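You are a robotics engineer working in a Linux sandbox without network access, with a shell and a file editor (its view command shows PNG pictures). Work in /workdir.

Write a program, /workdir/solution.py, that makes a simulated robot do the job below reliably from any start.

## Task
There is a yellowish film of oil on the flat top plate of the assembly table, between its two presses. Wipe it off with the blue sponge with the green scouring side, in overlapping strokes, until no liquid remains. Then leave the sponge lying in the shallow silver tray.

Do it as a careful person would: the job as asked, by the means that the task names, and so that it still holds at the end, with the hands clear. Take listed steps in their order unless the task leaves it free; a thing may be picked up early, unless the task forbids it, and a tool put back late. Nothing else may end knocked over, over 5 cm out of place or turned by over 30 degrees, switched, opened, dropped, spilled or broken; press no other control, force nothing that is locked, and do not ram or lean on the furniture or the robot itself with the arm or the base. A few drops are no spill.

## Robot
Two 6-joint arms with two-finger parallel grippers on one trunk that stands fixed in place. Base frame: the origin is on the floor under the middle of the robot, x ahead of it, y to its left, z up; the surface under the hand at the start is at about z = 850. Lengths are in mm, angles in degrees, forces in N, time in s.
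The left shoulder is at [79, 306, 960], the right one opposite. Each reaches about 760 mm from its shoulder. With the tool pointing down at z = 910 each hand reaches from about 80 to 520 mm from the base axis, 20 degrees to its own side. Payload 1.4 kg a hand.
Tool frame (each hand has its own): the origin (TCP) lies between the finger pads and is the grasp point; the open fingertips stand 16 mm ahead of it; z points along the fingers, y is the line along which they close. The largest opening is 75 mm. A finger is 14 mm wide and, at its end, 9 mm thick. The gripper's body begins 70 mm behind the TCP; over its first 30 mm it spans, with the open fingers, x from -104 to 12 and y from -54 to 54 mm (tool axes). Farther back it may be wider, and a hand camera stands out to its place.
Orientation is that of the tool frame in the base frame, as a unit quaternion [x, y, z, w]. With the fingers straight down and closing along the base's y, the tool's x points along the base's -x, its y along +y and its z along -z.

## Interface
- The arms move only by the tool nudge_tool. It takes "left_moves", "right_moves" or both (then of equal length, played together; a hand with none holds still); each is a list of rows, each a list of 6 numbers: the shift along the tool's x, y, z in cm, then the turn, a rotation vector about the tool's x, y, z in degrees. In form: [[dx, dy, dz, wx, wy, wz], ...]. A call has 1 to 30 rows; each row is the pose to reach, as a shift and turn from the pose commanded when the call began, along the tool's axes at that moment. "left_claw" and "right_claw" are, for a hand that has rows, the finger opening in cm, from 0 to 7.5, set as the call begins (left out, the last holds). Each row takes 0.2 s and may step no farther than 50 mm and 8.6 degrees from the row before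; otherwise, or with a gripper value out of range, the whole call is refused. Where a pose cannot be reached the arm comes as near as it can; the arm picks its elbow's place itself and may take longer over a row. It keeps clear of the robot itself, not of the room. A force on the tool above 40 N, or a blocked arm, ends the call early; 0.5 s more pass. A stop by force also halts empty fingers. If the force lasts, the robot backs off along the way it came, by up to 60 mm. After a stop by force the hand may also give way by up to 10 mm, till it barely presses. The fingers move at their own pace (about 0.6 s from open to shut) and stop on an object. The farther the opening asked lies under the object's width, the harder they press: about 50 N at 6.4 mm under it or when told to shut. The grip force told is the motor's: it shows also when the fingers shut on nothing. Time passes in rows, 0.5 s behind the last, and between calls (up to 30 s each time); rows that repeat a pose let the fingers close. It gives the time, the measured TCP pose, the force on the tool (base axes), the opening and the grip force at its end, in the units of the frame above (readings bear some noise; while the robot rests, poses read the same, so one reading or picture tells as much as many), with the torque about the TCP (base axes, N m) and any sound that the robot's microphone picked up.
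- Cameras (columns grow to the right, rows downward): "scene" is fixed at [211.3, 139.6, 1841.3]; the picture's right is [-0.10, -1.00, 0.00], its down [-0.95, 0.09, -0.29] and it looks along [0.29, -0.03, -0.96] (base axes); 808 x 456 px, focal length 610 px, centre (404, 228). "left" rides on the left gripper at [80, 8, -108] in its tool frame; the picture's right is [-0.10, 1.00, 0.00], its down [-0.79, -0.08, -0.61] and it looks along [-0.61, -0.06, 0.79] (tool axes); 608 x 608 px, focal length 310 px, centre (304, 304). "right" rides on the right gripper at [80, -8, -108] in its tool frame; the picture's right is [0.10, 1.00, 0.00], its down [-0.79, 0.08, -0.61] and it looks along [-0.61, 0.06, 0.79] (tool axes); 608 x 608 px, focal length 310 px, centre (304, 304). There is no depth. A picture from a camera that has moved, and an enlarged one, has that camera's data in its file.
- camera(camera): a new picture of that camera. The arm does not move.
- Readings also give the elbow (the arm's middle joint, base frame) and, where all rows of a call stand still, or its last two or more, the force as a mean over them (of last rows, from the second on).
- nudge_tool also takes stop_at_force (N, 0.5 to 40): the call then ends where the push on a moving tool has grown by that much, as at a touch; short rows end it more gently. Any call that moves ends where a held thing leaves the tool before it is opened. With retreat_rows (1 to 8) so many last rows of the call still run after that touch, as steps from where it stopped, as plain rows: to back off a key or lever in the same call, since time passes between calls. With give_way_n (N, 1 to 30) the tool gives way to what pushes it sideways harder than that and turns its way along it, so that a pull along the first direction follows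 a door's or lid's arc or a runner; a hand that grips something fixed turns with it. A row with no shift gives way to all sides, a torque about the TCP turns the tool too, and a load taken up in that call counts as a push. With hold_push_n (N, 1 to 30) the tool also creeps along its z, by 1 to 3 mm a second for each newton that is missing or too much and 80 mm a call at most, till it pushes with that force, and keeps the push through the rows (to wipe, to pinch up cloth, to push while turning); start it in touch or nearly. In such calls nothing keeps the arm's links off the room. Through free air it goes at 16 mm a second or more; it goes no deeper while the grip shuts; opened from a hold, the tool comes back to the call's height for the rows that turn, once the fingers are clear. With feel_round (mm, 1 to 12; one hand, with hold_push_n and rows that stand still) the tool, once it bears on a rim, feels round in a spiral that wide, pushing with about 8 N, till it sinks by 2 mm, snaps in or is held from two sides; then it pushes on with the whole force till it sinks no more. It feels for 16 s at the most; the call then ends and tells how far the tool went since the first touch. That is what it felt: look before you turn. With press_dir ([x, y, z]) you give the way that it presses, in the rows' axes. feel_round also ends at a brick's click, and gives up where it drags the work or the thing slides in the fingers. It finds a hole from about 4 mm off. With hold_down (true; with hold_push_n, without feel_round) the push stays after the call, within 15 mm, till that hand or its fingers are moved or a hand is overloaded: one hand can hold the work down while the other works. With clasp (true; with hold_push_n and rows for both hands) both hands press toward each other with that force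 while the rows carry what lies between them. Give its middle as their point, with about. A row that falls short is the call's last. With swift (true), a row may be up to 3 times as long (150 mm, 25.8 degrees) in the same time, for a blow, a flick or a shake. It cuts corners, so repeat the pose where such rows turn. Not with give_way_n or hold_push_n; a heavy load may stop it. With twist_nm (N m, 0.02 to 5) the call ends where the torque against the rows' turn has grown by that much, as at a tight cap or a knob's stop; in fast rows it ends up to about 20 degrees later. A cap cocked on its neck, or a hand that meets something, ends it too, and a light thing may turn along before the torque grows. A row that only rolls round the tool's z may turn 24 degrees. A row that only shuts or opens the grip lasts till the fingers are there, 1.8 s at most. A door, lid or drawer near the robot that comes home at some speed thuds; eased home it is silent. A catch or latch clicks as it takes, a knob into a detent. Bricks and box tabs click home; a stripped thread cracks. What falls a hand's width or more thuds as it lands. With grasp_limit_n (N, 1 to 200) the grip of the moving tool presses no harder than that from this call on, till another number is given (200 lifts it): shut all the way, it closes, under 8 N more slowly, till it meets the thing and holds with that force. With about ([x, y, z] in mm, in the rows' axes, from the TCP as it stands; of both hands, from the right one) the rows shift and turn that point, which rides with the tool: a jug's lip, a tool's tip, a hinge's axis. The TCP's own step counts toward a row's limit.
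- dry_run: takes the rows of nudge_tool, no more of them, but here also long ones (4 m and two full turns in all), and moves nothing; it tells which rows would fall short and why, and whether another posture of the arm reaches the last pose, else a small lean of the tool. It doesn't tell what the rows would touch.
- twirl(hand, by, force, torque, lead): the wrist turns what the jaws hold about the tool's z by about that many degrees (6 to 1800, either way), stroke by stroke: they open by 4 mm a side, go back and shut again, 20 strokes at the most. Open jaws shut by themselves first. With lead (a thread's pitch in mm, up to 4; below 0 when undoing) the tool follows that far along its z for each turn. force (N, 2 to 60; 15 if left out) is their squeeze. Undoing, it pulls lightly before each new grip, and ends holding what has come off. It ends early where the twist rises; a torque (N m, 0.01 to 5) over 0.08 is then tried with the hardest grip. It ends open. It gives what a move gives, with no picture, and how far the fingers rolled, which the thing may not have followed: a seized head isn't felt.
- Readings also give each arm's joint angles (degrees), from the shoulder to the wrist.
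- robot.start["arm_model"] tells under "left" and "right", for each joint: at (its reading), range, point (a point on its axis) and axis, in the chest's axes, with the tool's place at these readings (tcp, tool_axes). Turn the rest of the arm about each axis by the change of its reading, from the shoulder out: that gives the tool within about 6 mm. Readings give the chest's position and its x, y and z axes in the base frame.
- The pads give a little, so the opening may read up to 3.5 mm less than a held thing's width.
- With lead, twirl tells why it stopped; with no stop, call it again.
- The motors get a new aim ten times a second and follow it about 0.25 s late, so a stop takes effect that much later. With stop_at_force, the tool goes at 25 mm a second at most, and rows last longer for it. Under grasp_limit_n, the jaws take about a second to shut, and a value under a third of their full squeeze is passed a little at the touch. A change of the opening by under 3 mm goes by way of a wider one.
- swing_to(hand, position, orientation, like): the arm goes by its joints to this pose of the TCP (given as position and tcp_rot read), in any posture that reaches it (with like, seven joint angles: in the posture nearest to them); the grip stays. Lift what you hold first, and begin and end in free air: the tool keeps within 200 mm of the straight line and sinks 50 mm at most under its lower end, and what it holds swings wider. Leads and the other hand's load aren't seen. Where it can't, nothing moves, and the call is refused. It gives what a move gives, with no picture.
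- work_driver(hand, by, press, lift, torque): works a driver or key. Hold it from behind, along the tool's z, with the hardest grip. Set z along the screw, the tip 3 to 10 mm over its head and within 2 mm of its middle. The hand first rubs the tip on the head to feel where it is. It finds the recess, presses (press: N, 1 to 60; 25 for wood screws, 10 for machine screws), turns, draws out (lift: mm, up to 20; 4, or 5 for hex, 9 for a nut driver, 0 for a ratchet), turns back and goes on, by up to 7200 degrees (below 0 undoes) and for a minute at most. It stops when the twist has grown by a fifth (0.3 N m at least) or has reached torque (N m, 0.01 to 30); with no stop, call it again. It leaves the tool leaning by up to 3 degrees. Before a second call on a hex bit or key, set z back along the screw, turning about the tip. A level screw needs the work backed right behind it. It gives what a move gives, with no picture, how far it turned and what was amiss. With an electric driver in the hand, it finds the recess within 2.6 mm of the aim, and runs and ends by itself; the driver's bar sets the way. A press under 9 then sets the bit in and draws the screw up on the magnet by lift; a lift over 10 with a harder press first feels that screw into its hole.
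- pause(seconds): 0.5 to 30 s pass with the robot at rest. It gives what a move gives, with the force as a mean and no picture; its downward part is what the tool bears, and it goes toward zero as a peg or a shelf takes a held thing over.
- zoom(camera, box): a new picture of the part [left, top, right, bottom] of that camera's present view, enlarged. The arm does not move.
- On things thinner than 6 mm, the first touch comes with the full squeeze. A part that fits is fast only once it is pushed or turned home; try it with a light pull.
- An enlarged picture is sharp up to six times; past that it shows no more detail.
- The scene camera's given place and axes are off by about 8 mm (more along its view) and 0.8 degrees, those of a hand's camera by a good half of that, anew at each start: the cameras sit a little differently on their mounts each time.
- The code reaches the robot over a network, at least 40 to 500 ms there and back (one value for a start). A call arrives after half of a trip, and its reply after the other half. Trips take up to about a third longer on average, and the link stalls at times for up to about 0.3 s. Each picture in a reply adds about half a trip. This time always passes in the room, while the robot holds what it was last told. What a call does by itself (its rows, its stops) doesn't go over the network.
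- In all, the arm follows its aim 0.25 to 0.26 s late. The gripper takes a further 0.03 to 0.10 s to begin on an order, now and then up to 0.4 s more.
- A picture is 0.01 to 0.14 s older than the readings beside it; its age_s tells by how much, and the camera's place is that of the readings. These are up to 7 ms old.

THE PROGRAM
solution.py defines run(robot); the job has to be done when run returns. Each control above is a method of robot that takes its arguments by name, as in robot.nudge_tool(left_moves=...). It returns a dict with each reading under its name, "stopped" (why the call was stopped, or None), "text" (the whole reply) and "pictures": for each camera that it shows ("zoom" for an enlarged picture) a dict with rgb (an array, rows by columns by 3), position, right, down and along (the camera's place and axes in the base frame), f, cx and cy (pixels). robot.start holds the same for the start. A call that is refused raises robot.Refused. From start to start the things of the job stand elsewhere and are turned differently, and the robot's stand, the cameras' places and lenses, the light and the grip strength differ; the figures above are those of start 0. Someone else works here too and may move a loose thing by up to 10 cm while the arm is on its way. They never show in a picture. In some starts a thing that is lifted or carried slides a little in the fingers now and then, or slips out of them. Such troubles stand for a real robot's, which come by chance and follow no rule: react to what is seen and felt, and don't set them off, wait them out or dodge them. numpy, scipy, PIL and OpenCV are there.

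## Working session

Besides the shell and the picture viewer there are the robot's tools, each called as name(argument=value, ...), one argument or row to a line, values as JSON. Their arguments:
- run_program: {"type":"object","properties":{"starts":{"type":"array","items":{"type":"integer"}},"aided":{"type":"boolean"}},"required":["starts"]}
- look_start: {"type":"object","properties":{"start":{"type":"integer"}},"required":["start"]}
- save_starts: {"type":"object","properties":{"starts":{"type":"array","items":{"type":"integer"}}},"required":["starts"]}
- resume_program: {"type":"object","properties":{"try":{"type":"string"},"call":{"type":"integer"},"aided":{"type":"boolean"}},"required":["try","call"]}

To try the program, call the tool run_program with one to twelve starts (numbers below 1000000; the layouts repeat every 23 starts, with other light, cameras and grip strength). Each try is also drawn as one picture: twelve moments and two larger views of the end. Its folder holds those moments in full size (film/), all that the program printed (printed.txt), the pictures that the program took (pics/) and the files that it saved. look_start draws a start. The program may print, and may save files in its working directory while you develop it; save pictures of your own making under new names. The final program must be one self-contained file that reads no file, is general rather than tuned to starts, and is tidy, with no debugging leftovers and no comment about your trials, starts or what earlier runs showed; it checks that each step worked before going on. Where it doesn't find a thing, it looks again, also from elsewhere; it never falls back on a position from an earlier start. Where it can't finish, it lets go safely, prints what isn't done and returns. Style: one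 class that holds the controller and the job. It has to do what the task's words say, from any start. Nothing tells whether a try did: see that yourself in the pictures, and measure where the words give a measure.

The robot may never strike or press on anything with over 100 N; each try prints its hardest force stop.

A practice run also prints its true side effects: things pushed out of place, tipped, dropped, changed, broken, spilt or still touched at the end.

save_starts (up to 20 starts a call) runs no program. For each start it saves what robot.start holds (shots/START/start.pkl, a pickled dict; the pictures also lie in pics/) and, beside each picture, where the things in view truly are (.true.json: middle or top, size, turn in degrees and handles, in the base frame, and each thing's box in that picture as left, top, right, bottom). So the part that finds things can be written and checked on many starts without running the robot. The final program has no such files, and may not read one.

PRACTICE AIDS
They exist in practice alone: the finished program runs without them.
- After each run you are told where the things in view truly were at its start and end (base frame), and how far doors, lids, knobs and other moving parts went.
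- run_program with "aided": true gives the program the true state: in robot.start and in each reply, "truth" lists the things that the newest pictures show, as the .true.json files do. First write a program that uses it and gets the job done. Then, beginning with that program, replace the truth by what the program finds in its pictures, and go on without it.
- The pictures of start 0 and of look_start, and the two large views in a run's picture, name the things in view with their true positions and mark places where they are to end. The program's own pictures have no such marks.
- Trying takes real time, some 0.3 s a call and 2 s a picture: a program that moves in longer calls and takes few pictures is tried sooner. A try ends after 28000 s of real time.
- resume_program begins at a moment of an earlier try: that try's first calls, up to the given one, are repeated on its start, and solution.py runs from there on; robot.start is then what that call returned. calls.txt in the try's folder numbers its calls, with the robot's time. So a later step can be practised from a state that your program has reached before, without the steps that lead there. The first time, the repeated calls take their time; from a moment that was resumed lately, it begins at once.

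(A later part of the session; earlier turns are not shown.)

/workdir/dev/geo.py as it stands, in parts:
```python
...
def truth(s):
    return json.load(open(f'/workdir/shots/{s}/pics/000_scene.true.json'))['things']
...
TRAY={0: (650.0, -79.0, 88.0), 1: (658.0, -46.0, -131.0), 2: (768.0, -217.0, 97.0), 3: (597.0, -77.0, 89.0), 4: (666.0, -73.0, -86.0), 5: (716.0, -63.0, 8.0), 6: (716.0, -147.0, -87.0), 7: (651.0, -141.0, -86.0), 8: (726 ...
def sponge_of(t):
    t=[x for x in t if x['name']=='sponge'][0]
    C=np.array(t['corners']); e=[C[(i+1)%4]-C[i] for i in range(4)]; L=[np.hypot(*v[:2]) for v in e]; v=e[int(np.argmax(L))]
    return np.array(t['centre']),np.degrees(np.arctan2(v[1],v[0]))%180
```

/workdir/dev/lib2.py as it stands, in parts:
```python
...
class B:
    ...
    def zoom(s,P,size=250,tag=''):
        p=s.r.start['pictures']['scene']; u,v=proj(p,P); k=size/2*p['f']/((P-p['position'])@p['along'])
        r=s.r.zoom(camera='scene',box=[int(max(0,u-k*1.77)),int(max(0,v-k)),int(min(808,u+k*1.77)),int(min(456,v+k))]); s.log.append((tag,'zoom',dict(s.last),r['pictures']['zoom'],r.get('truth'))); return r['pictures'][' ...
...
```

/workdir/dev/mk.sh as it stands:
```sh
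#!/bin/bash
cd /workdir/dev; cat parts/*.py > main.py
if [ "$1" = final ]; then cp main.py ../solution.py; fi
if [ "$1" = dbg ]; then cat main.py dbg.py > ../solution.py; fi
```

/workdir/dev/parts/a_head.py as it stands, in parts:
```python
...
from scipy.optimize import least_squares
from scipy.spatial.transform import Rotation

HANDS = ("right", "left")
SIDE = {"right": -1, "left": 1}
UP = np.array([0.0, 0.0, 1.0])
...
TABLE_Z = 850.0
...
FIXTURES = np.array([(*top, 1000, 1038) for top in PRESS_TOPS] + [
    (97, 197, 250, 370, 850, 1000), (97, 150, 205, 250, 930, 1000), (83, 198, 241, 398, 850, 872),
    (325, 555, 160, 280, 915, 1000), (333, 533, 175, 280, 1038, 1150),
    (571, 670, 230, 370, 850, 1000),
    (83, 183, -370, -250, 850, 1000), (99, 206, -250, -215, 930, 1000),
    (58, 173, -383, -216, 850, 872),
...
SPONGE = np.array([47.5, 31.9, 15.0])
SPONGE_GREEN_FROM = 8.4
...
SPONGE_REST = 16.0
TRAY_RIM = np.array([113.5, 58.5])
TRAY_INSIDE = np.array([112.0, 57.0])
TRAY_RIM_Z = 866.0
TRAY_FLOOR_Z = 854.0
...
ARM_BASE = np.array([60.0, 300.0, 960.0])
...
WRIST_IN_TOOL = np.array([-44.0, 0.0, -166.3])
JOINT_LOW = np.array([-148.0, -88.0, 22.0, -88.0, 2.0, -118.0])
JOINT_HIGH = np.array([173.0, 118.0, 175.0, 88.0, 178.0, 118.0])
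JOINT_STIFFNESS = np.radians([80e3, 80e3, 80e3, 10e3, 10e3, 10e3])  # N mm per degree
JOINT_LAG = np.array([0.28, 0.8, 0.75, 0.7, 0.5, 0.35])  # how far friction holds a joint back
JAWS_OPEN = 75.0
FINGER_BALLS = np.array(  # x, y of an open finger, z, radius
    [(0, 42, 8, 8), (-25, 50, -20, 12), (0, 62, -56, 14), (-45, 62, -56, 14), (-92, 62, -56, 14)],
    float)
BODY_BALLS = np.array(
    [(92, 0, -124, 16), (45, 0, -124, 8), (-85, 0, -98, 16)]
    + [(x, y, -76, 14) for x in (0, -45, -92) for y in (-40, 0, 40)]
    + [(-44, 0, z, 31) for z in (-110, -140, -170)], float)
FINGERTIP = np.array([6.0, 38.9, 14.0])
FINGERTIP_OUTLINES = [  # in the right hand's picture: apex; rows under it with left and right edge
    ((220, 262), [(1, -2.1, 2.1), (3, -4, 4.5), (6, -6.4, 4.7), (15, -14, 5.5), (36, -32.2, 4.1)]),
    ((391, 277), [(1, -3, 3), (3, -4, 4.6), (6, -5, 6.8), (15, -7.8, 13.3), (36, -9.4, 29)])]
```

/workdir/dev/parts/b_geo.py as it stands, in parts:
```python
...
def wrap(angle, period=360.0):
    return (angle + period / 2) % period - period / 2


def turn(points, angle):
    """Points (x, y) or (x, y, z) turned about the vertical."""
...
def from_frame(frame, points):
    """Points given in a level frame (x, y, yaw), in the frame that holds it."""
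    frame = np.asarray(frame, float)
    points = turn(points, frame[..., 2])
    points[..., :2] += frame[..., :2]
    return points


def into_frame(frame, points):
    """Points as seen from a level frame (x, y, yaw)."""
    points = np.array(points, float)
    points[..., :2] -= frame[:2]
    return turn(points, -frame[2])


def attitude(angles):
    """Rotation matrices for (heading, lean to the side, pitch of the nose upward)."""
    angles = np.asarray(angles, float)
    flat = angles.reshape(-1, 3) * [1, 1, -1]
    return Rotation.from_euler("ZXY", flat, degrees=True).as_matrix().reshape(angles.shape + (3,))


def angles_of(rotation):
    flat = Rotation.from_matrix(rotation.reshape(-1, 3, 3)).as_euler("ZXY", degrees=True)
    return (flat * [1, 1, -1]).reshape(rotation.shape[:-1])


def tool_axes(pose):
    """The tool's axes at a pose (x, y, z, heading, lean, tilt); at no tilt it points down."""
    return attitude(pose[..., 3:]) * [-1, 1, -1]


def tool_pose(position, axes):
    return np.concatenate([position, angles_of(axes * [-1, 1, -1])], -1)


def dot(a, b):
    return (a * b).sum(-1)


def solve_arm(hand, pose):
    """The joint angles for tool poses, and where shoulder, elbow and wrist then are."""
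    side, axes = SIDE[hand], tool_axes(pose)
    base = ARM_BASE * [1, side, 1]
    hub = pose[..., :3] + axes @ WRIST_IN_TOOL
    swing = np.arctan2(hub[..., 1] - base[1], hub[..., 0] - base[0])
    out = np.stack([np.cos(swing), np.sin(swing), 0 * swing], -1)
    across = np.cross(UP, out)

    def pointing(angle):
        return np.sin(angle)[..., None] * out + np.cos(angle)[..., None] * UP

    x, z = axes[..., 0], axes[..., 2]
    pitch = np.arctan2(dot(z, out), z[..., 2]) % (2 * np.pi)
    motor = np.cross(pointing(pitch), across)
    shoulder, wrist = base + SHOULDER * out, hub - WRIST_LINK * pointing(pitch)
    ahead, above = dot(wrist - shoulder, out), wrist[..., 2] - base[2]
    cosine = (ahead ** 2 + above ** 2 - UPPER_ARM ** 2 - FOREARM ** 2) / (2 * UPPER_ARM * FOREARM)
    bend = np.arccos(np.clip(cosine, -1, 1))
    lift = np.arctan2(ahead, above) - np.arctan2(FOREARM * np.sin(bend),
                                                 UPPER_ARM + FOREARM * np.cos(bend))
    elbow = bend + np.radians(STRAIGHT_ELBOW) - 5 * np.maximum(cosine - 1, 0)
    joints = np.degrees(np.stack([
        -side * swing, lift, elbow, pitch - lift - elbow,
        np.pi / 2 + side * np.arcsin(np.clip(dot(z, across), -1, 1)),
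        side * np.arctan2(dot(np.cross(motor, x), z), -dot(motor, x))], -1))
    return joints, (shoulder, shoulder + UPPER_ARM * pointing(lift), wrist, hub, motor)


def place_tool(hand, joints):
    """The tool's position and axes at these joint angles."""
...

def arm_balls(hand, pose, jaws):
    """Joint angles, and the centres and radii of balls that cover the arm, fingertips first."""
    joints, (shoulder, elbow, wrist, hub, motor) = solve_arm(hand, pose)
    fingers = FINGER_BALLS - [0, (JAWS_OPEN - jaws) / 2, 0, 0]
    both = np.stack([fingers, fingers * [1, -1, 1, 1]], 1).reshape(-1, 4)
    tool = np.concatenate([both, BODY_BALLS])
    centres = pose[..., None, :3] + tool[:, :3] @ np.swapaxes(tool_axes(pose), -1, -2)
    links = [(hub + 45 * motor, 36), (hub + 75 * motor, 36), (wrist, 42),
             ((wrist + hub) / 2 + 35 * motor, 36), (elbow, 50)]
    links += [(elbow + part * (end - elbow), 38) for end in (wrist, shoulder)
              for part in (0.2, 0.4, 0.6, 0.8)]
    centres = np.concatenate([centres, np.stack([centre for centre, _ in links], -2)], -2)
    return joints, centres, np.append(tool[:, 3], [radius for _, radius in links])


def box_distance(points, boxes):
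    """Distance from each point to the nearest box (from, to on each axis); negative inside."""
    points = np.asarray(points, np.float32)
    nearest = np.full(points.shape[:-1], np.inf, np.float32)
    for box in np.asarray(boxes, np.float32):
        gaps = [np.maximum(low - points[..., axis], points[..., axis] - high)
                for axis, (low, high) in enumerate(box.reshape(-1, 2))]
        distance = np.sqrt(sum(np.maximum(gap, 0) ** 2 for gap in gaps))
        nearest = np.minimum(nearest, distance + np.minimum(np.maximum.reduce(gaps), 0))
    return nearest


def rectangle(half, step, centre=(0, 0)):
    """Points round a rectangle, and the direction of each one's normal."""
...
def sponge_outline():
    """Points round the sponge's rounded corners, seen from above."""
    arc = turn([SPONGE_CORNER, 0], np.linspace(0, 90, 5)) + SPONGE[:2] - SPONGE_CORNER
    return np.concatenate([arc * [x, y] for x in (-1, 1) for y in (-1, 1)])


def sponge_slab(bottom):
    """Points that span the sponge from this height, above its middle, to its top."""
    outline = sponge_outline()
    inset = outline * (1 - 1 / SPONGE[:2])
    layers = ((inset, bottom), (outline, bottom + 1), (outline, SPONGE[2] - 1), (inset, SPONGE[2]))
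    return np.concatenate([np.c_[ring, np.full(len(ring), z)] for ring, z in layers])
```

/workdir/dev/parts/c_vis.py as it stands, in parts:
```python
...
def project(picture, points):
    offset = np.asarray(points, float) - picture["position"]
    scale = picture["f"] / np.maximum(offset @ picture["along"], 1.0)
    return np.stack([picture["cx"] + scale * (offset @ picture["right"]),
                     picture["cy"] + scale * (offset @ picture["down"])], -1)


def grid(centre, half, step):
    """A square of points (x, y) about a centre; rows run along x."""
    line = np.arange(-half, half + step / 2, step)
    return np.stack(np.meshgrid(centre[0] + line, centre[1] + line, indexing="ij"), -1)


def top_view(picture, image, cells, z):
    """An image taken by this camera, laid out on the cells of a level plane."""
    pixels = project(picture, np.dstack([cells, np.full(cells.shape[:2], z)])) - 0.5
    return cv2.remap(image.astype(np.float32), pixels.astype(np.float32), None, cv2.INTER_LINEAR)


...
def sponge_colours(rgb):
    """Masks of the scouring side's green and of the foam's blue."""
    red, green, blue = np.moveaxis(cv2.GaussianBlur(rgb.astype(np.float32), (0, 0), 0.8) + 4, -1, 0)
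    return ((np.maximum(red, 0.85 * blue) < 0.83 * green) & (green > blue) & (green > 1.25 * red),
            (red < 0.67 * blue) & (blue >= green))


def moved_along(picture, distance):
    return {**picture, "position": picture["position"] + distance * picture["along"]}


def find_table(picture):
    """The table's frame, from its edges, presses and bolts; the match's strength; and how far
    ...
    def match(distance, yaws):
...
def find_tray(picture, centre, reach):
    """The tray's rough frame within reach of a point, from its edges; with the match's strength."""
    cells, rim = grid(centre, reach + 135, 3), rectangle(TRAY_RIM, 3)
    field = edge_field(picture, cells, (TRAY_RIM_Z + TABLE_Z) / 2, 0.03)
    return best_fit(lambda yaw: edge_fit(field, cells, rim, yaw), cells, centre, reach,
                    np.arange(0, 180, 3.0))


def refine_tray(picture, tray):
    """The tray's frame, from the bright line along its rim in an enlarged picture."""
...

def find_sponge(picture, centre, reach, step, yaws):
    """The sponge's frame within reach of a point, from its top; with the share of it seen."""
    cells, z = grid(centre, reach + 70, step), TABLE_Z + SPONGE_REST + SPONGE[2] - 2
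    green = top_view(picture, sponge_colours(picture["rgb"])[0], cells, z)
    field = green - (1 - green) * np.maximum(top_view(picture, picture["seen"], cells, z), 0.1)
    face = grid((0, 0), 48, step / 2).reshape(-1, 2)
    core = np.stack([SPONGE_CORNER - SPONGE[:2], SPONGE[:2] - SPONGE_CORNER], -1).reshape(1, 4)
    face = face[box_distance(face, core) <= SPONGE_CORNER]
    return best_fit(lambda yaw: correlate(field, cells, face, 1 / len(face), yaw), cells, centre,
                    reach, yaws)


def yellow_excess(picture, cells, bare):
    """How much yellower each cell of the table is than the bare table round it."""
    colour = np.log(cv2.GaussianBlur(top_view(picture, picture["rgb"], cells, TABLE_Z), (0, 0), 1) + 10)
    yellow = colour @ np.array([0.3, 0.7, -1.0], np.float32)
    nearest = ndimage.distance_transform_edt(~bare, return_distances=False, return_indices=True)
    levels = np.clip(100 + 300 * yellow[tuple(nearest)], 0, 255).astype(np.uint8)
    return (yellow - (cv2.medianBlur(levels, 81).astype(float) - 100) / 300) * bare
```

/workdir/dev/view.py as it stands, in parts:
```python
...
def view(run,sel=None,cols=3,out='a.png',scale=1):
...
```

```bash
cd /workdir/dev; python - <<'E'
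s=open('parts/b_geo.py').read()
s=s.replace('''def solve_arm(hand, pose):
    """The joint angles for tool poses, and where shoulder, elbow and wrist then are."""
    side, axes = SIDE[hand], tool_axes(pose)
    base = ARM_BASE * [1, side, 1]
    hub = pose[..., :3] + axes @ WRIST_IN_TOOL''','''def solve_arm(hand, position, axes):
    """The joint angles that bring the tool there, and where shoulder, elbow and wrist then are."""
    side = SIDE[hand]
    base = ARM_BASE * [1, side, 1]
    hub = position + axes @ WRIST_IN_TOOL''')
a=s.index('def arm_balls'); b=s.index('def box_distance')
s=s[:a]+'''def carry_points(position, axes, points):
    """Where points (n, 3) that ride with a frame are, for one or many places of that frame."""
    return position[..., None, :] + points @ np.swapaxes(axes, -1, -2)


def arm_balls(hand, position, axes, jaws):
    """Centres and radii of balls that cover the arm; the two fingertips come first."""
    shoulder, elbow, wrist, hub, motor = solve_arm(hand, position, axes)[1]
    fingers = FINGER_BALLS - [0, (JAWS_OPEN - jaws) / 2, 0, 0]
    both = np.stack([fingers, fingers * [1, -1, 1, 1]], 1).reshape(-1, 4)
    tool = np.concatenate([both, BODY_BALLS])
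    links = [(hub + 45 * motor, 36), (hub + 75 * motor, 36), (wrist, 42),
             ((wrist + hub) / 2 + 35 * motor, 36), (elbow, 50)]
    links += [(elbow + part * (end - elbow), 38) for end in (wrist, shoulder)
              for part in (0.2, 0.4, 0.6, 0.8)]
    centres = [carry_points(position, axes, tool[:, :3]), np.stack([at for at, _ in links], -2)]
    return np.concatenate(centres, -2), np.append(tool[:, 3], [radius for _, radius in links])


'''+s[b:]
s=s.replace('''def into_frame(frame, points):
    """Points as seen from a level frame (x, y, yaw)."""
    points = np.array(points, float)
    points[..., :2] -= frame[:2]
    return turn(points, -frame[2])
''','''def into_frame(frame, points):
    """Points as seen from a level frame (x, y, yaw)."""
    points = np.array(points, float)
    points[..., :2] -= frame[..., :2]
    return turn(points, -frame[..., 2])
''')
s+='''

def tray_margin(tray, sponges):
    """How far inside the tray's walls sponges (x, y, yaw) lie; negative where they stick out."""
    outline = into_frame(tray, from_frame(sponges[..., None, :], sponge_outline()))
    return (TRAY_INSIDE - np.abs(outline)).min((-1, -2))


def tray_gap(tray, sponges):
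    """How far outside the tray sponges (x, y, yaw) lie; negative where they overlap it."""
    outline = from_frame(sponges[..., None, :], rectangle(SPONGE[:2], 12)[0])
    box = np.stack([-TRAY_RIM, TRAY_RIM], -1).reshape(1, 4)
    return box_distance(into_frame(tray, outline), box).min(-1)


def beside(sponges, z, offset, turned=0.0):
    """The tilted tool's poses at an offset from sponges (x, y, heading) whose middle is at z."""
    sponges, offset = np.asarray(sponges, float), np.asarray(offset, float)
    heading = sponges[..., 2] + turned
    shift = turn(offset, heading)
    return np.stack(np.broadcast_arrays(
        sponges[..., 0] + shift[..., 0], sponges[..., 1] + shift[..., 1], z + shift[..., 2],
        wrap(heading), 0.0, TOOL_TILT), -1)


def shortfall(value, wanted):
    return np.maximum(wanted - value, 0)
'''
open('parts/b_geo.py','w').write(s)

s=open('parts/c_vis.py').read()
s=s.replace('''    return ((np.maximum(red, 0.85 * blue) < 0.83 * green) & (green > blue) & (green > 1.25 * red),
            (red < 0.67 * blue) & (blue >= green))''','''    return (red < 0.72 * green) & (blue < 0.92 * green), (red < 0.64 * blue) & (blue > 0.92 * green)''')
a=s.index('def yellow_excess')
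s=s[:a]+'''def find_oil(picture, cells, bare, least):
    """The cells of bare table that are yellower than the table round them, and not in shadow."""
    colour = cv2.GaussianBlur(top_view(picture, picture["rgb"], cells, TABLE_Z), (0, 0), 1)
    colour = np.log(colour + 10)
    nearest = ndimage.distance_transform_edt(~bare, return_distances=False, return_indices=True)

    def excess(values, zero, scale):
        levels = np.clip(zero + scale * values[tuple(nearest)], 0, 255).astype(np.uint8)
        return values - (cv2.medianBlur(levels, 81).astype(float) - zero) / scale

    yellow = excess(colour @ [0.3, 0.7, -1.0], 100, 300)
    shade = shortfall(excess(colour[..., 1], -420, 120), -0.08)
    return bare & (yellow - 0.5 * shade > least), yellow


def find_fingertips(picture, hand):
    """The pixels of the two open fingertips in a hand's picture, and the weaker match."""
    grey = np.log(picture["rgb"].astype(np.float32).mean(-1) + 10)
    grey = cv2.resize(grey[:, ::-1] if hand == "left" else grey, None, fx=2, fy=2)
    reach, rows, tips, strengths = 48, np.arange(2, 37, 2.0), [], []
    for apex, outline in FINGERTIP_OUTLINES:
        def window(point):
            column, row = np.round(2 * (apex + point)).astype(int)
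            return grey[row - reach:row + reach + 1, column - reach:column + reach + 1]

        outline = np.array(outline)
        probes = [((0, 0), (0, -1.5))] * 5 + [
            ((np.interp(row, outline[:, 0], outline[:, edge]), row), (outward, 0))
            for row in rows for edge, outward in ((1, -1.5), (2, 1.5))]
        scores = np.mean([np.tanh((window(point + normal) - window(point - normal)) / 0.4)
                          for point, normal in np.array(probes)], 0)
        scores = cv2.GaussianBlur(scores, (0, 0), 1.5)
        cell = np.unravel_index(scores.argmax(), scores.shape)
        column, row = apex + (np.array(cell[::-1]) - reach) / 2 + 0.25
        tips.append((grey.shape[1] / 2 - column if hand == "left" else column, row))
        strengths.append(scores.max())
    return np.array(tips), min(strengths)


def sight_line(picture, pixel):
    line = (picture["f"] * picture["along"] + (pixel[0] - picture["cx"]) * picture["right"]
            + (pixel[1] - picture["cy"]) * picture["down"])
    return line / np.linalg.norm(line)


def outside_hull(pixels, corners):
    """How far pixels lie outside the convex hull of some corners; negative inside."""
    hull = corners[cv2.convexHull(corners.astype(np.float32), returnPoints=False)[:, 0]]
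    normals = turn(np.roll(hull, -1, 0) - hull, -90)
    normals /= np.linalg.norm(normals, axis=1, keepdims=True) + 1e-9
    return (pixels @ normals.T - dot(hull, normals)).max(1)


def fit_sponge(picture, centre, axes):
    """The sponge's middle and axes, fitted to its outlines in a hand's picture from a guess."""
    green, blue = sponge_colours(picture["rgb"])
    count, labels, stats, middles = cv2.connectedComponentsWithStats(green.astype(np.uint8))
    expected = project(picture, centre + SPONGE[2] * axes[:, 2])
    merit = stats[:, cv2.CC_STAT_AREA] / (1 + np.sum(((middles - expected) / 120) ** 2, axis=1))
    if count < 2 or merit[1:].max() < 250:
        return None
    best = 1 + merit[1:].argmax()
    top = labels == best
    joined = cv2.morphologyEx((top | blue).astype(np.uint8), cv2.MORPH_CLOSE, np.ones((3, 3)))
    labels = cv2.connectedComponents(joined)[1]
    outlines = []
    for mask in (top, labels == np.bincount(labels[top]).argmax()):
        contours = cv2.findContours(mask.astype(np.uint8), cv2.RETR_EXTERNAL,
                                    cv2.CHAIN_APPROX_NONE)[0]
        contour = max(contours, key=len)[:, 0] + 0.5
        outlines.append(contour[::max(1, len(contour) // 150)])
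    slabs = (sponge_slab(SPONGE_GREEN_FROM), sponge_slab(-SPONGE[2]))

    def turned(change):
        return axes @ Rotation.from_rotvec(change[3:], degrees=True).as_matrix()

    def misfit(change):
        return np.concatenate([
            outside_hull(outline, project(picture, slab @ turned(change).T + centre + change[:3]))
            for slab, outline in zip(slabs, outlines)]) + 0.5

    fit = least_squares(misfit, np.zeros(6), loss="soft_l1", f_scale=2.0, max_nfev=60)
    fit = least_squares(misfit, fit.x, loss="cauchy", f_scale=0.7, max_nfev=60)
    if np.median(np.abs(fit.fun)) > 0.5 + 0.005 * np.ptp(outlines[1], axis=0).max():
        return None
    return centre + fit.x[:3], turned(fit.x)
'''
open('parts/c_vis.py','w').write(s)

s=open('parts/a_head.py').read()
s+='''
# The job. Offsets are from the sponge's middle: ahead, to the left, up.
TOOL_TILT = 44.0  # leaning forward gives the reach and keeps the hand under the presses' tops
GRIP = np.array([-26.0, 0.0, 7.0])
POISED = GRIP + (-4, 0, 33)
HOVER = GRIP + (-14, 0, 55)
PRESS_HEIGHT = 26.0
JAWS_HOLD, JAWS_PRESS, JAWS_RELEASE = 55.0, 36.0, 72.0
WIPE_FORCE, DRAG_FORCE = 3.0, 3.0
FREE_HEIGHT, CARRY_HEIGHT = 50.0, 28.0
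ROOMY, TIGHT = 25.0, 8.0
PARK = np.array([235.0, 370.0, 935.0, 20.0, 0.0, 0.0])
FAST, STEADY, SLOW = 25.0, 11.0, 6.0  # mm a row
'''
open('parts/a_head.py','w').write(s)
E
cat > parts/d_cls.py <<'E'


class Wiper:
    """The controller and the job. A step that fails raises RuntimeError, and is tried anew."""

    def __init__(self, robot):
        self.robot, self.reading = robot, robot.start
        self.random = np.random.default_rng(0)
        self.scene, self.scene_error = robot.start["pictures"]["scene"], 0.0
        self.command = {hand: self.read_tool(hand) for hand in HANDS}
        self.sag = {hand: np.zeros(6) for hand in HANDS}
        self.lag = {hand: JOINT_LAG.copy() for hand in HANDS}
        self.last_way = {hand: np.zeros(6) for hand in HANDS}
        self.shift = {hand: np.zeros(3) for hand in HANDS}
        self.twist = {hand: np.eye(3) for hand in HANDS}
        self.jaws = {hand: JAWS_OPEN for hand in HANDS}
        self.camera_place = {hand: self.calibrate_camera(hand) for hand in HANDS}
        self.registered, self.parked = set(), set()
        self.table = self.tray = self.sponge = None
        self.grip = None  # the held sponge's middle and axes in the tool's frame
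        self.oil = np.empty((0, 2))
        self.clean = False

    # ------------------------------------------------------------ arm control

    def read_tool(self, hand):
        return (np.array(self.reading[hand + "_position"]),
                Rotation.from_quat(self.reading[hand + "_tcp_rot"]).as_matrix())

    def read_joints(self, hand):
        return solve_arm(hand, *self.read_tool(hand))[0]

    def pose(self, hand):
        position, axes = self.read_tool(hand)
        return tool_pose(position + self.shift[hand], axes @ self.twist[hand])

    def joints_for(self, hand, poses):
        axes = tool_axes(poses) @ self.twist[hand].T
        return solve_arm(hand, poses[..., :3] - self.shift[hand], axes)[0]

    def send(self, hand, joints, jaws=None):
        """Commands a list of joint angles, as rows of tool poses."""
        joints = np.vstack([solve_arm(hand, *self.command[hand])[0],
                            np.clip(joints, JOINT_LOW - 2, JOINT_HIGH)])
        positions, axes = place_tool(hand, joints)
        splits = 1 + np.maximum(np.linalg.norm(np.diff(positions, axis=0), axis=1) // 40,
                                np.abs(np.diff(joints, axis=0)).sum(1) // 8).astype(int)
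        joints = np.vstack([np.linspace(start, end, count + 1)[1:]
                            for start, end, count in zip(joints, joints[1:], splits)])
        options = {}
        if jaws is not None:
            self.jaws[hand], options = jaws, {hand + "_claw": jaws / 10}
        self.parked.discard(hand)
        for part in np.array_split(joints, 1 + len(joints) // 29):
            positions, axes = place_tool(hand, np.vstack([part, part[-1]]))
            origin, frame = self.command[hand]
            rows = np.hstack([(positions - origin) @ frame / 10,
                              Rotation.from_matrix(frame.T @ axes).as_rotvec(degrees=True)])
            self.reading = self.robot.nudge_tool(**{hand + "_moves": rows.tolist()}, **options)
            self.command[hand], options = (positions[-1], axes[-1]), {}
            if self.reading["stopped"]:
                self.command[hand] = self.read_tool(hand)
                raise RuntimeError(f"the {hand} arm was stopped: {self.reading['stopped']}")

    def follow(self, hand, poses, step, press=(0.0, 0.0), jaws=None):
        """Moves along straight lines through poses, leading each soft joint by its friction and
        by what it yields to a downward press (N, at the beginning and at the end)."""
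        poses = np.vstack([self.pose(hand), poses])
        legs = np.diff(poses, axis=0)
        counts = np.maximum(np.linalg.norm(legs[:, :3], axis=1) / step,
                            np.linalg.norm(legs[:, 3:], axis=1) / (step / 4))
        counts = np.maximum(np.ceil(counts), 1 + np.ceil(np.ptp(press))).astype(int)
        path = np.vstack([poses[0]] + [np.linspace(start, end, count + 1)[1:]
                                       for start, end, count in zip(poses, poses[1:], counts)])
        joints = self.joints_for(hand, path)
        way, turning_point, leads = self.last_way[hand], joints[0], []
        for angles in joints[1:]:
            moves = np.abs(angles - turning_point) > 0.1
            way = np.where(moves, np.sign(angles - turning_point), way)
            turning_point = np.where(moves, angles, turning_point)
            leads.append(self.sag[hand] + way * self.lag[hand])
        self.last_way[hand], joints = way, joints[1:]
        heights = place_tool(hand, joints)[0][:, 2]
        levers = np.stack([place_tool(hand, joints + change)[0][:, 2] - heights
                           for change in np.eye(6)], -1) * 180 / np.pi
        forces = np.linspace(*press, len(joints) + 1)[1:, None]
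        self.send(hand, joints + leads - forces * levers / JOINT_STIFFNESS, jaws)

    def settle(self, hand, pose, tolerance):
        """Corrects the arm, in free air, until it reads the pose; learns its sag and friction."""
        goal = np.clip(self.joints_for(hand, pose), JOINT_LOW, JOINT_HIGH - JOINT_LAG)
        for attempt in range(6):
            way, angles = self.last_way[hand], self.read_joints(hand)
            aim = solve_arm(hand, *self.command[hand])[0]
            surprise = np.clip(aim - angles - self.sag[hand] - way * self.lag[hand], -1, 1)
            self.sag[hand] = np.clip(self.sag[hand] + surprise / 2, -2, 2)
            self.lag[hand] = np.clip(self.lag[hand] + way * surprise / 2, 0, 3 * JOINT_LAG)
            miss = np.linalg.norm(place_tool(hand, goal)[0] - self.read_tool(hand)[0])
            if attempt == 5 or (miss < tolerance and np.abs(goal - angles).max() < tolerance / 2):
                break
            off = np.abs(goal - angles) > tolerance * np.array([1, 1, 1, 2, 2, 4]) / 20
            way = self.last_way[hand] = np.where(off, np.sign(goal - angles), way)
            self.send(hand, [np.where(off, goal + self.sag[hand] + way * self.lag[hand], aim)])
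        if miss > tolerance + 10:
            raise RuntimeError(f"the {hand} hand did not get where it was sent")

    def go(self, hand, pose, step, tolerance, jaws=None):
        self.follow(hand, pose, step, jaws=jaws)
        self.settle(hand, pose, tolerance)

    def set_jaws(self, hand, jaws):
        self.send(hand, [solve_arm(hand, *self.command[hand])[0]] * 3, jaws)

    # ------------------------------------------------------------ planning

    def minimise(self, cost, low, high, count=400, rounds=8):
        """The cheapest point between two bounds and its cost, by a narrowing random search."""
        low, high = np.array(low, float), np.array(high, float)
        points = np.vstack([(low + high) / 2, self.random.uniform(low, high, (4 * count, len(low)))])
        for level in range(rounds):
            costs = cost(points)
            best = points[np.argsort(costs)[:count // 12]]
            noise = self.random.normal(0, 0.14 * 0.65 ** level, (count, len(low))) * (high - low)
            points = np.vstack([best, np.clip(self.random.choice(best, count) + noise, low, high)])
        return best[0], costs.min()

    def balls(self, hand, poses, jaws):
        shift = self.shift[hand]
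        centres, radii = arm_balls(hand, poses[..., :3] - shift, tool_axes(poses), jaws)
        return centres + shift, radii

    def room(self, hand, poses, jaws, height=None, grip=None):
        """The least room that poses leave: to the presses, the table, the other arm and the
        joints' limits. With a height, all of the hand and its load has to stay that far up."""
        centres, radii = self.balls(hand, poses, jaws)
        first = 2 if height is None else 0
        if grip is not None and height is not None:
            corners = rectangle(SPONGE[:2], 50)[0]
            corners = np.c_[corners, np.full(len(corners), -SPONGE_REST)] @ grip[1].T + grip[0]
            load = carry_points(poses[..., :3], tool_axes(poses), corners)
            centres, radii = np.concatenate([centres, load], -2), np.append(radii, 0 * corners[:, 0])
        local = into_frame(self.table, centres)
        rooms = [box_distance(local, FIXTURES) - radii]
        above = np.hypot(shortfall(local[..., 0], 0), local[..., 2] - TABLE_Z)
        above = np.where(local[..., 2] > TABLE_Z, above, local[..., 2] - TABLE_Z) - radii
        rooms.append(above[..., first:] + (0 if height is None else ROOMY - height))
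        if self.tray is not None:
            tray = [(-TRAY_RIM[0], TRAY_RIM[0], -TRAY_RIM[1], TRAY_RIM[1], TABLE_Z, TRAY_RIM_Z)]
            body = slice(2 * len(FINGER_BALLS), 2 * len(FINGER_BALLS) + 2)
            rooms.append(box_distance(into_frame(self.tray, centres[..., body, :]), tray)
                         - radii[body] + TIGHT)
        rooms.append(SIDE[hand] * centres[..., 1] + PARK[1] - 110 - radii
                     + shortfall(PARK[0] + 170, centres[..., 0]) * 2)
        joints = self.joints_for(hand, poses)
        rooms.append(TIGHT + 4 * np.minimum(joints - JOINT_LOW - 1, JOINT_HIGH - 1 - joints))
        return np.min([room.min(-1) for room in rooms], 0)

    def travel(self, hand, goal, tolerance=4.0, jaws=None):
        """Goes to a pose round the presses; a held sponge stays low and over the table."""
        start, holding = self.pose(hand), self.grip is not None
        height = CARRY_HEIGHT if holding else FREE_HEIGHT
        wanted = ROOMY if hand in self.registered else 2 * ROOMY
        spread = np.array([110, 110, 20, 35, 12, 12] if holding else [150, 150, 70, 45, 15, 25])
        parts = np.linspace(0, 1, 9)[1:, None]

        def corners(detours):
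            ends = np.zeros((len(detours), 1, 6))
            return np.linspace(start, goal, 4) + np.hstack([ends, detours.reshape(-1, 2, 6), ends])

        def cost(detours):
            poses = corners(detours)
            legs = np.diff(poses, axis=1)
            lengths = np.linalg.norm(legs * [1, 1, 1, 3, 3, 3], axis=-1)
            samples = poses[:, :-1, None] + parts * legs[:, :, None]
            room = self.room(hand, samples, self.jaws[hand], height + ROOMY - wanted, self.grip)
            trouble = (shortfall(room, wanted) / 5) ** 2
            if holding:
                trouble += (shortfall(into_frame(self.table, samples[..., :2])[..., 0], 15) / 5) ** 2
            return dot(lengths, 1 + trouble.mean(-1))

        detour = np.zeros(12)
        if cost(detour[None])[0] > 1.3 * np.linalg.norm((goal - start) * [1, 1, 1, 3, 3, 3]):
            detour = self.minimise(cost, -np.tile(spread, 2), np.tile(spread, 2), 72, 10)[0]
        self.follow(hand, corners(detour[None])[0, 1:], STEADY if holding else FAST, jaws=jaws)
        self.settle(hand, goal, tolerance)

    def park(self, hand):
        """Takes an empty hand off the table and out of the scene camera's view of it."""
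        if hand in self.parked:
            return
        goal = PARK * [1, SIDE[hand], 1, SIDE[hand], 1, 1]
        goal[:3] += self.shift[hand]
        self.travel(hand, goal, 15.0)
        position, axes = self.command[hand]
        self.reading = self.robot.swing_to(
            hand=hand, position=position.tolist(),
            orientation=Rotation.from_matrix(axes).as_quat().tolist())
        self.parked.add(hand)

    def sponge_z(self, sponge):
        in_tray = tray_gap(self.tray, sponge) < -2
        return SPONGE_REST + np.where(in_tray, TRAY_FLOOR_Z, TABLE_Z)

    def grasp_room(self, hand, sponges):
        """The room for grasping sponges (x, y, heading) along their heading."""
        z = self.sponge_z(sponges)
        poses = np.stack([beside(sponges, z, offset) for offset in (GRIP, HOVER)], -2)
        return self.room(hand, poses, JAWS_OPEN).min(-1)

    def free_floor(self, sponges):
        """How far sponges (x, y, yaw) lie from the presses' feet, the tray and the table's edge."""
        outline = into_frame(self.table, from_frame(sponges[..., None, :], sponge_outline()))
        feet = FIXTURES[FIXTURES[:, 4] == TABLE_Z, :4]
        return np.min([box_distance(outline, feet).min(-1), outline[..., 0].min(-1) + 10,
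                       tray_gap(self.tray, sponges)], 0)

    def plan_place(self, hand, grip):
        """The tool's poses over the tray and for letting go, and what they cost."""
        visible = self.visible(self.scene_camera(), ())

        def plan(points):
            lying = np.c_[from_frame(self.tray, points[:, :2]), points[:, 2]]
            axes = attitude(points[:, 2:])
            lowest = np.abs(axes[:, 2, :2]) @ (SPONGE[:2] - 3)
            middle = np.c_[lying[:, :2], TRAY_FLOOR_Z + lowest] + SPONGE_REST * axes[..., 2]
            tool = axes @ grip[1].T
            down = tool_pose(middle - tool @ grip[0], tool)
            over = down + np.append(UP * (TABLE_Z + CARRY_HEIGHT - TRAY_FLOOR_Z), (0, 0, 0))
            return lying, np.stack([over, down], 1)

        def cost(points):
            lying, poses = plan(points)
            margin, room = tray_margin(self.tray, lying), self.room(hand, poses, JAWS_RELEASE).min(1)
            top = from_frame(lying[:, None], np.c_[sponge_outline()[::5], [TRAY_RIM_Z + 16] * 4])
            hidden = 1 - self.look_up(visible, project(self.scene_camera(), top)).mean(1)
            return (0.3 * shortfall(margin, 22) + shortfall(margin, 11) + 2 * shortfall(margin, 4)
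                    + 0.3 * shortfall(room, ROOMY) + shortfall(room, 14) + 4 * shortfall(room, TIGHT)
                    + 0.25 * np.linalg.norm(points[:, 3:], axis=1) + 5 * hidden)

        limits = np.array([75, 30, 90, 22, 15])
        best, price = self.minimise(cost, -limits, limits, 600, 10)
        return plan(best[None])[1][0], price

    def plan_drag(self, hand, goal_cost):
        """Where to press on the sponge's top, where to draw it to, and what that costs."""
        z, parts = self.sponge_z(self.sponge), np.linspace(0, 1, 4)[:, None]

        def plan(points):
            sponges = self.sponge + parts * points[:, None, :3]
            pressed = np.concatenate([from_frame(sponges, points[:, None, 3:5]),
                                      points[:, None, 5:] + sponges[..., 2:] - self.sponge[2]], -1)
            hover = beside(pressed[:, :1], z, HOVER)
            return sponges, np.concatenate([hover, beside(pressed, z, UP * PRESS_HEIGHT)], 1)

        def cost(points):
            sponges, poses = plan(points)
            room = self.room(hand, poses, JAWS_PRESS).min(1)
            tips = points[:, None, 3:5] + turn([(6, 20), (6, -20)], points[:, 5:] - self.sponge[2])
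            on_top = (SPONGE[:2] - np.abs(tips)).min((1, 2))
            return (0.5 * shortfall(room, 1.3 * ROOMY) + 3 * shortfall(room, 14)
                    + 2 * shortfall(on_top, 10) + 0.08 * np.linalg.norm(points[:, 3:5], axis=1)
                    + 0.03 * np.linalg.norm(points[:, :3] * [1, 1, 2], axis=1) + goal_cost(sponges))

        limits = np.array([170, 170, 75, 34, 20, 110])
        best, price = self.minimise(cost, -limits, limits, 360, 10)
        return plan(best[None])[1][0], price

    def plan_strokes(self, hand):
        """A zigzag of overlapping sideways strokes over all oil seen, as poses of the tool."""
        middle, best = (self.oil.min(0) + self.oil.max(0)) / 2, (np.inf, None)
        shares = np.linspace(1, 0, 21)
        for heading in np.arange(-60.0, 61.0, 5.0):
            spread = turn(self.oil - middle, -heading)
            low, high = spread.min(0) - (-10, 48), spread.max(0) + (-10, 48)
            lanes = np.linspace(low[0], high[0], max(3, 1 + int(np.ceil((high[0] - low[0]) / 24))))
            ends = np.array([(lane, side) for index, lane in enumerate(lanes)
                             for side in (low[1], high[1])[::1 - 2 * (index % 2)]])
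            places = middle + turn(ends[:, None] * shares[:, None], heading)
            sponges = np.dstack([places, np.full(places.shape[:2], heading)])
            poses = self.holding_poses(sponges, 0.0)
            room = self.room(hand, poses, JAWS_HOLD)
            trouble = (shortfall(self.free_floor(sponges), 7) + shortfall(room, 15)
                       + 0.05 * shortfall(room, ROOMY) + 12 * (1 - shares))
            price = trouble.min(1).sum() + 0.03 * abs(heading - self.pose(hand)[3])
            if price < best[0]:
                best = (price, poses[np.arange(len(ends)), trouble.argmin(1)])
        return best[1]

    def holding_poses(self, sponges, height):
        """The tool's poses that hold the sponge level at (x, y, heading), this far up."""
        tool = attitude(sponges[..., 2:] * [1, 0, 0]) @ self.grip[1].T
        middle = np.concatenate([sponges[..., :2], 0 * sponges[..., 2:]], -1)
        return tool_pose(middle + UP * (TABLE_Z + SPONGE_REST + height) - tool @ self.grip[0], tool)

    # ------------------------------------------------------------ looking

    def in_tool_frame(self, hand, picture):
        position, axes = self.read_tool(hand)
        return {**picture, "position": (picture["position"] - position) @ axes,
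                **{name: picture[name] @ axes for name in ("right", "down", "along")}}

    def calibrate_camera(self, hand):
        """The hand camera's place on the tool, from where it sees the open fingertips."""
        picture = self.in_tool_frame(hand, self.robot.start["pictures"][hand])
        pixels, strength = find_fingertips(picture, hand)
        lines = [sight_line(picture, pixel) for pixel in pixels]
        across = [np.eye(3) - np.outer(line, line) for line in lines]
        tips = [FINGERTIP * [1, side * SIDE[hand], 1] for side in (1, -1)]
        place = np.linalg.solve(sum(across), sum(a @ tip for a, tip in zip(across, tips)))
        trusted = strength > 0.3 and np.linalg.norm(place - picture["position"]) < 16
        return place if trusted else picture["position"]

    def hand_picture(self, hand):
        """A new picture of a hand's camera, with the camera's data in the tool's frame."""
        picture = self.robot.camera(camera=hand)["pictures"][hand]
        return {**self.in_tool_frame(hand, picture), "position": self.camera_place[hand]}

    def scene_camera(self):
        return moved_along(self.scene, self.scene_error)

    def visible(self, picture, hands):
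        """The part of a picture in which neither presses nor these arms hide the table."""
        mask = np.ones(picture["rgb"].shape[:2], np.float32)
        for box in FIXTURES if self.table is not None else ():
            corners = np.stack(np.meshgrid(*box.reshape(3, 2)), -1).reshape(8, 3)
            corners = from_frame(self.table, corners)
            if ((corners - picture["position"]) @ picture["along"]).min() > 50:
                hull = cv2.convexHull(project(picture, corners).astype(np.int32))
                cv2.fillConvexPoly(mask, hull, 0)
        for hand in hands:
            centres, radii = self.balls(hand, self.pose(hand), self.jaws[hand])
            depths = (centres - picture["position"]) @ picture["along"]
            for pixel, radius, depth in zip(project(picture, centres), radii + 14, depths):
                cv2.circle(mask, pixel.astype(int).tolist(), int(radius * picture["f"] / depth), 0, -1)
        return mask

    @staticmethod
    def look_up(mask, pixels):
        return ndimage.map_coordinates(mask, [pixels[..., 1], pixels[..., 0]], order=0)

    def scene_picture(self, centre=None, radius=0.0):
        """A new picture of the scene camera; enlarged, if a place on the table is given."""
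        if centre is None:
            picture = self.robot.camera(camera="scene")["pictures"]["scene"]
        else:
            point, size = np.append(centre[:2], TABLE_Z), np.array(self.scene["rgb"].shape[1::-1])
            half = radius * self.scene["f"] / ((point - self.scene["position"]) @ self.scene["along"])
            half = np.minimum(half * size / size[1], size / 2)
            middle = np.clip(project(self.scene_camera(), point), half, size - half)
            box = np.round(np.append(middle - half, middle + half)).astype(int).tolist()
            picture = self.robot.zoom(camera="scene", box=box)["pictures"]["zoom"]
        picture = moved_along(picture, self.scene_error)
        return {**picture, "seen": self.visible(picture, HANDS)}

    def views(self):
        """Pictures in which to look for a thing: the scene camera's, then a hand's from above."""
        yield self.scene_picture()
        yield self.scene_picture(from_frame(self.table, (250, 0)), 300)
        if self.grip is not None:
            return
        for x, y, heading in ((10, -20, 0), (10, 20, 45), (170, -10, 10)):
            place = from_frame(self.table, (x, y, TABLE_Z + 130))
            self.travel("right", np.append(place, (heading, 0, 12)))
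            picture, pose = self.hand_picture("right"), self.pose("right")
            axes, seen = tool_axes(pose), np.ones(picture["rgb"].shape[:2], np.float32)
            seen[int(picture["cy"]) - 45:] = 0
            self.park("right")
            yield {**picture, **{name: axes @ picture[name] for name in ("right", "down", "along")},
                   "position": pose[:3] + axes @ picture["position"], "seen": seen}

    def locate_table(self):
        for _ in range(2):
            self.scene_error = 0.0
            picture = self.scene_picture()
            table, score, distance = find_table({**picture, "seen": 0 * picture["seen"] + 1})
            if score > 0.24:
                self.table, self.scene_error = table, distance
                return
        raise RuntimeError("the table was not found")

    def locate_tray(self):
        for picture in self.views():
            tray, score = find_tray(picture, from_frame(self.table, (290, 0)), 260)
            if score > 0.33:
                self.tray = refine_tray(self.scene_picture(tray, 150), tray)
                return
        raise RuntimeError("the tray was not found")

    def locate_sponge(self):
        """Finds the sponge, and tells whether it still lies where it was last seen."""
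        for picture in self.views():
            sponge, share = find_sponge(picture, from_frame(self.table, (270, 0)), 330, 3,
                                        np.arange(0, 180, 6.0), TABLE_Z + SPONGE_REST)
            if share > 0.15:
                break
        else:
            raise RuntimeError("the sponge was not found")
        closer, share = find_sponge(self.scene_picture(sponge, 85), sponge, 14, 1,
                                    sponge[2] + np.arange(-12, 12.1, 1), self.sponge_z(sponge))
        before, self.sponge = self.sponge, closer if share > 0.15 else sponge
        return before is not None and np.abs(wrap(self.sponge - before, [1e6, 1e6, 180])).max() < 4

    def oil_in(self, picture, least, smallest):
        """Patches of oil between the presses, as lists of points; and the table that is in view."""
        cells = grid(from_frame(self.table, (200, 0)), 220, 2)
        local = into_frame(self.table, cells)
        sponge = np.any(sponge_colours(picture["rgb"]), 0)
        covered = (top_view(picture, picture["seen"] * ~sponge, cells, TABLE_Z) < 0.99)
        bare = (~ndimage.binary_dilation(covered, iterations=4) & (local[..., 0] > 6)
                & (np.abs(local[..., 1]) < 200)
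                & (np.abs(into_frame(self.tray, cells)) > TRAY_RIM + 10).any(-1))
        if not bare.any():
            return [], cells[bare]
        oil, yellow = find_oil(picture, cells, bare, least)
        labels, count = ndimage.label(oil)
        patches = [labels == label for label in range(1, count + 1)]
        patches = sorted((patch for patch in patches if 4 * patch.sum() >= smallest),
                         key=lambda patch: -yellow[patch].sum())
        return [cells[patch] for patch in patches], cells[bare]

    def locate_oil(self):
        for picture in self.views():
            patches, _ = self.oil_in(picture, 0.06, 500)
            if patches:
                self.oil = np.vstack([self.oil, patches[0]])
                return

    def sight(self, hand):
        """The shift and twist of a hand's readings that its view of the lying sponge gives."""
        pose, (position, axes) = self.pose(hand), self.read_tool(hand)
        middle = np.append(self.sponge[:2], self.sponge_z(self.sponge))
        lying, tool = attitude([self.sponge[2], 0, 0]), tool_axes(pose)
        seen = fit_sponge(self.hand_picture(hand), (middle - pose[:3]) @ tool, tool.T @ lying)
        if seen is None:
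            raise RuntimeError(f"the {hand} hand does not see the sponge where it lay")
        if tray_gap(self.tray, self.sponge) > 0:
            tool = lying @ seen[1].T
        return middle - tool @ seen[0] - position, axes.T @ tool

    def register(self, hand):
        """Ties a hand's readings to the scene, by a look at the sponge from a safe distance."""
        z = self.sponge_z(self.sponge)

        def poses(points):
            return beside(self.sponge, z, points[..., :3], points[..., 3] - self.sponge[2])

        def cost(points):
            room = self.room(hand, poses(points), JAWS_OPEN)
            return shortfall(room, 2 * ROOMY) + 0.05 * np.linalg.norm(points[:, :3] - HOVER, axis=1)

        best = self.minimise(cost, (-170, -50, 70, -100), (-40, 50, 95, 100), 200, 6)[0]
        self.travel(hand, poses(best), jaws=JAWS_OPEN)
        shift, twist = self.sight(hand)
        self.park(hand)
        if not self.locate_sponge():
            raise RuntimeError("the sponge has been moved")
        if np.linalg.norm(shift) > 60 or Rotation.from_matrix(twist).magnitude() > np.radians(14):
            raise RuntimeError("the cameras disagree about the sponge")
        self.shift[hand], self.twist[hand] = shift, twist
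        self.registered.add(hand)
        for other in set(HANDS) - self.registered:
            self.shift[other] = shift * (1, 1, 0)

    def align(self, hand):
        """Sharpens the registration by a close look, unless the sponge has been moved."""
        shift, twist = self.sight(hand)
        turned = np.degrees(Rotation.from_matrix(twist.T @ self.twist[hand]).magnitude())
        if np.linalg.norm(shift - self.shift[hand]) > 16 or turned > 9:
            self.registered.discard(hand)
            raise RuntimeError("the sponge is not where it lay")
        self.shift[hand], self.twist[hand] = shift, twist

    def check_grip(self, hand):
        """Measures how the sponge sits between the fingers."""
        seen = fit_sponge(self.hand_picture(hand), *self.grip)
        if seen is None or self.reading[hand + "_grip_force"] < 0.8:
            raise RuntimeError("the sponge is not between the fingers")
        self.grip = seen
        middle, axes = self.planned_grip()
        turned = np.degrees(Rotation.from_matrix(axes.T @ seen[1]).magnitude())
        if np.linalg.norm(seen[0] - middle) > 16 or turned > 14:
            raise RuntimeError("the sponge has slid in the fingers")

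    # ------------------------------------------------------------ the job

    @staticmethod
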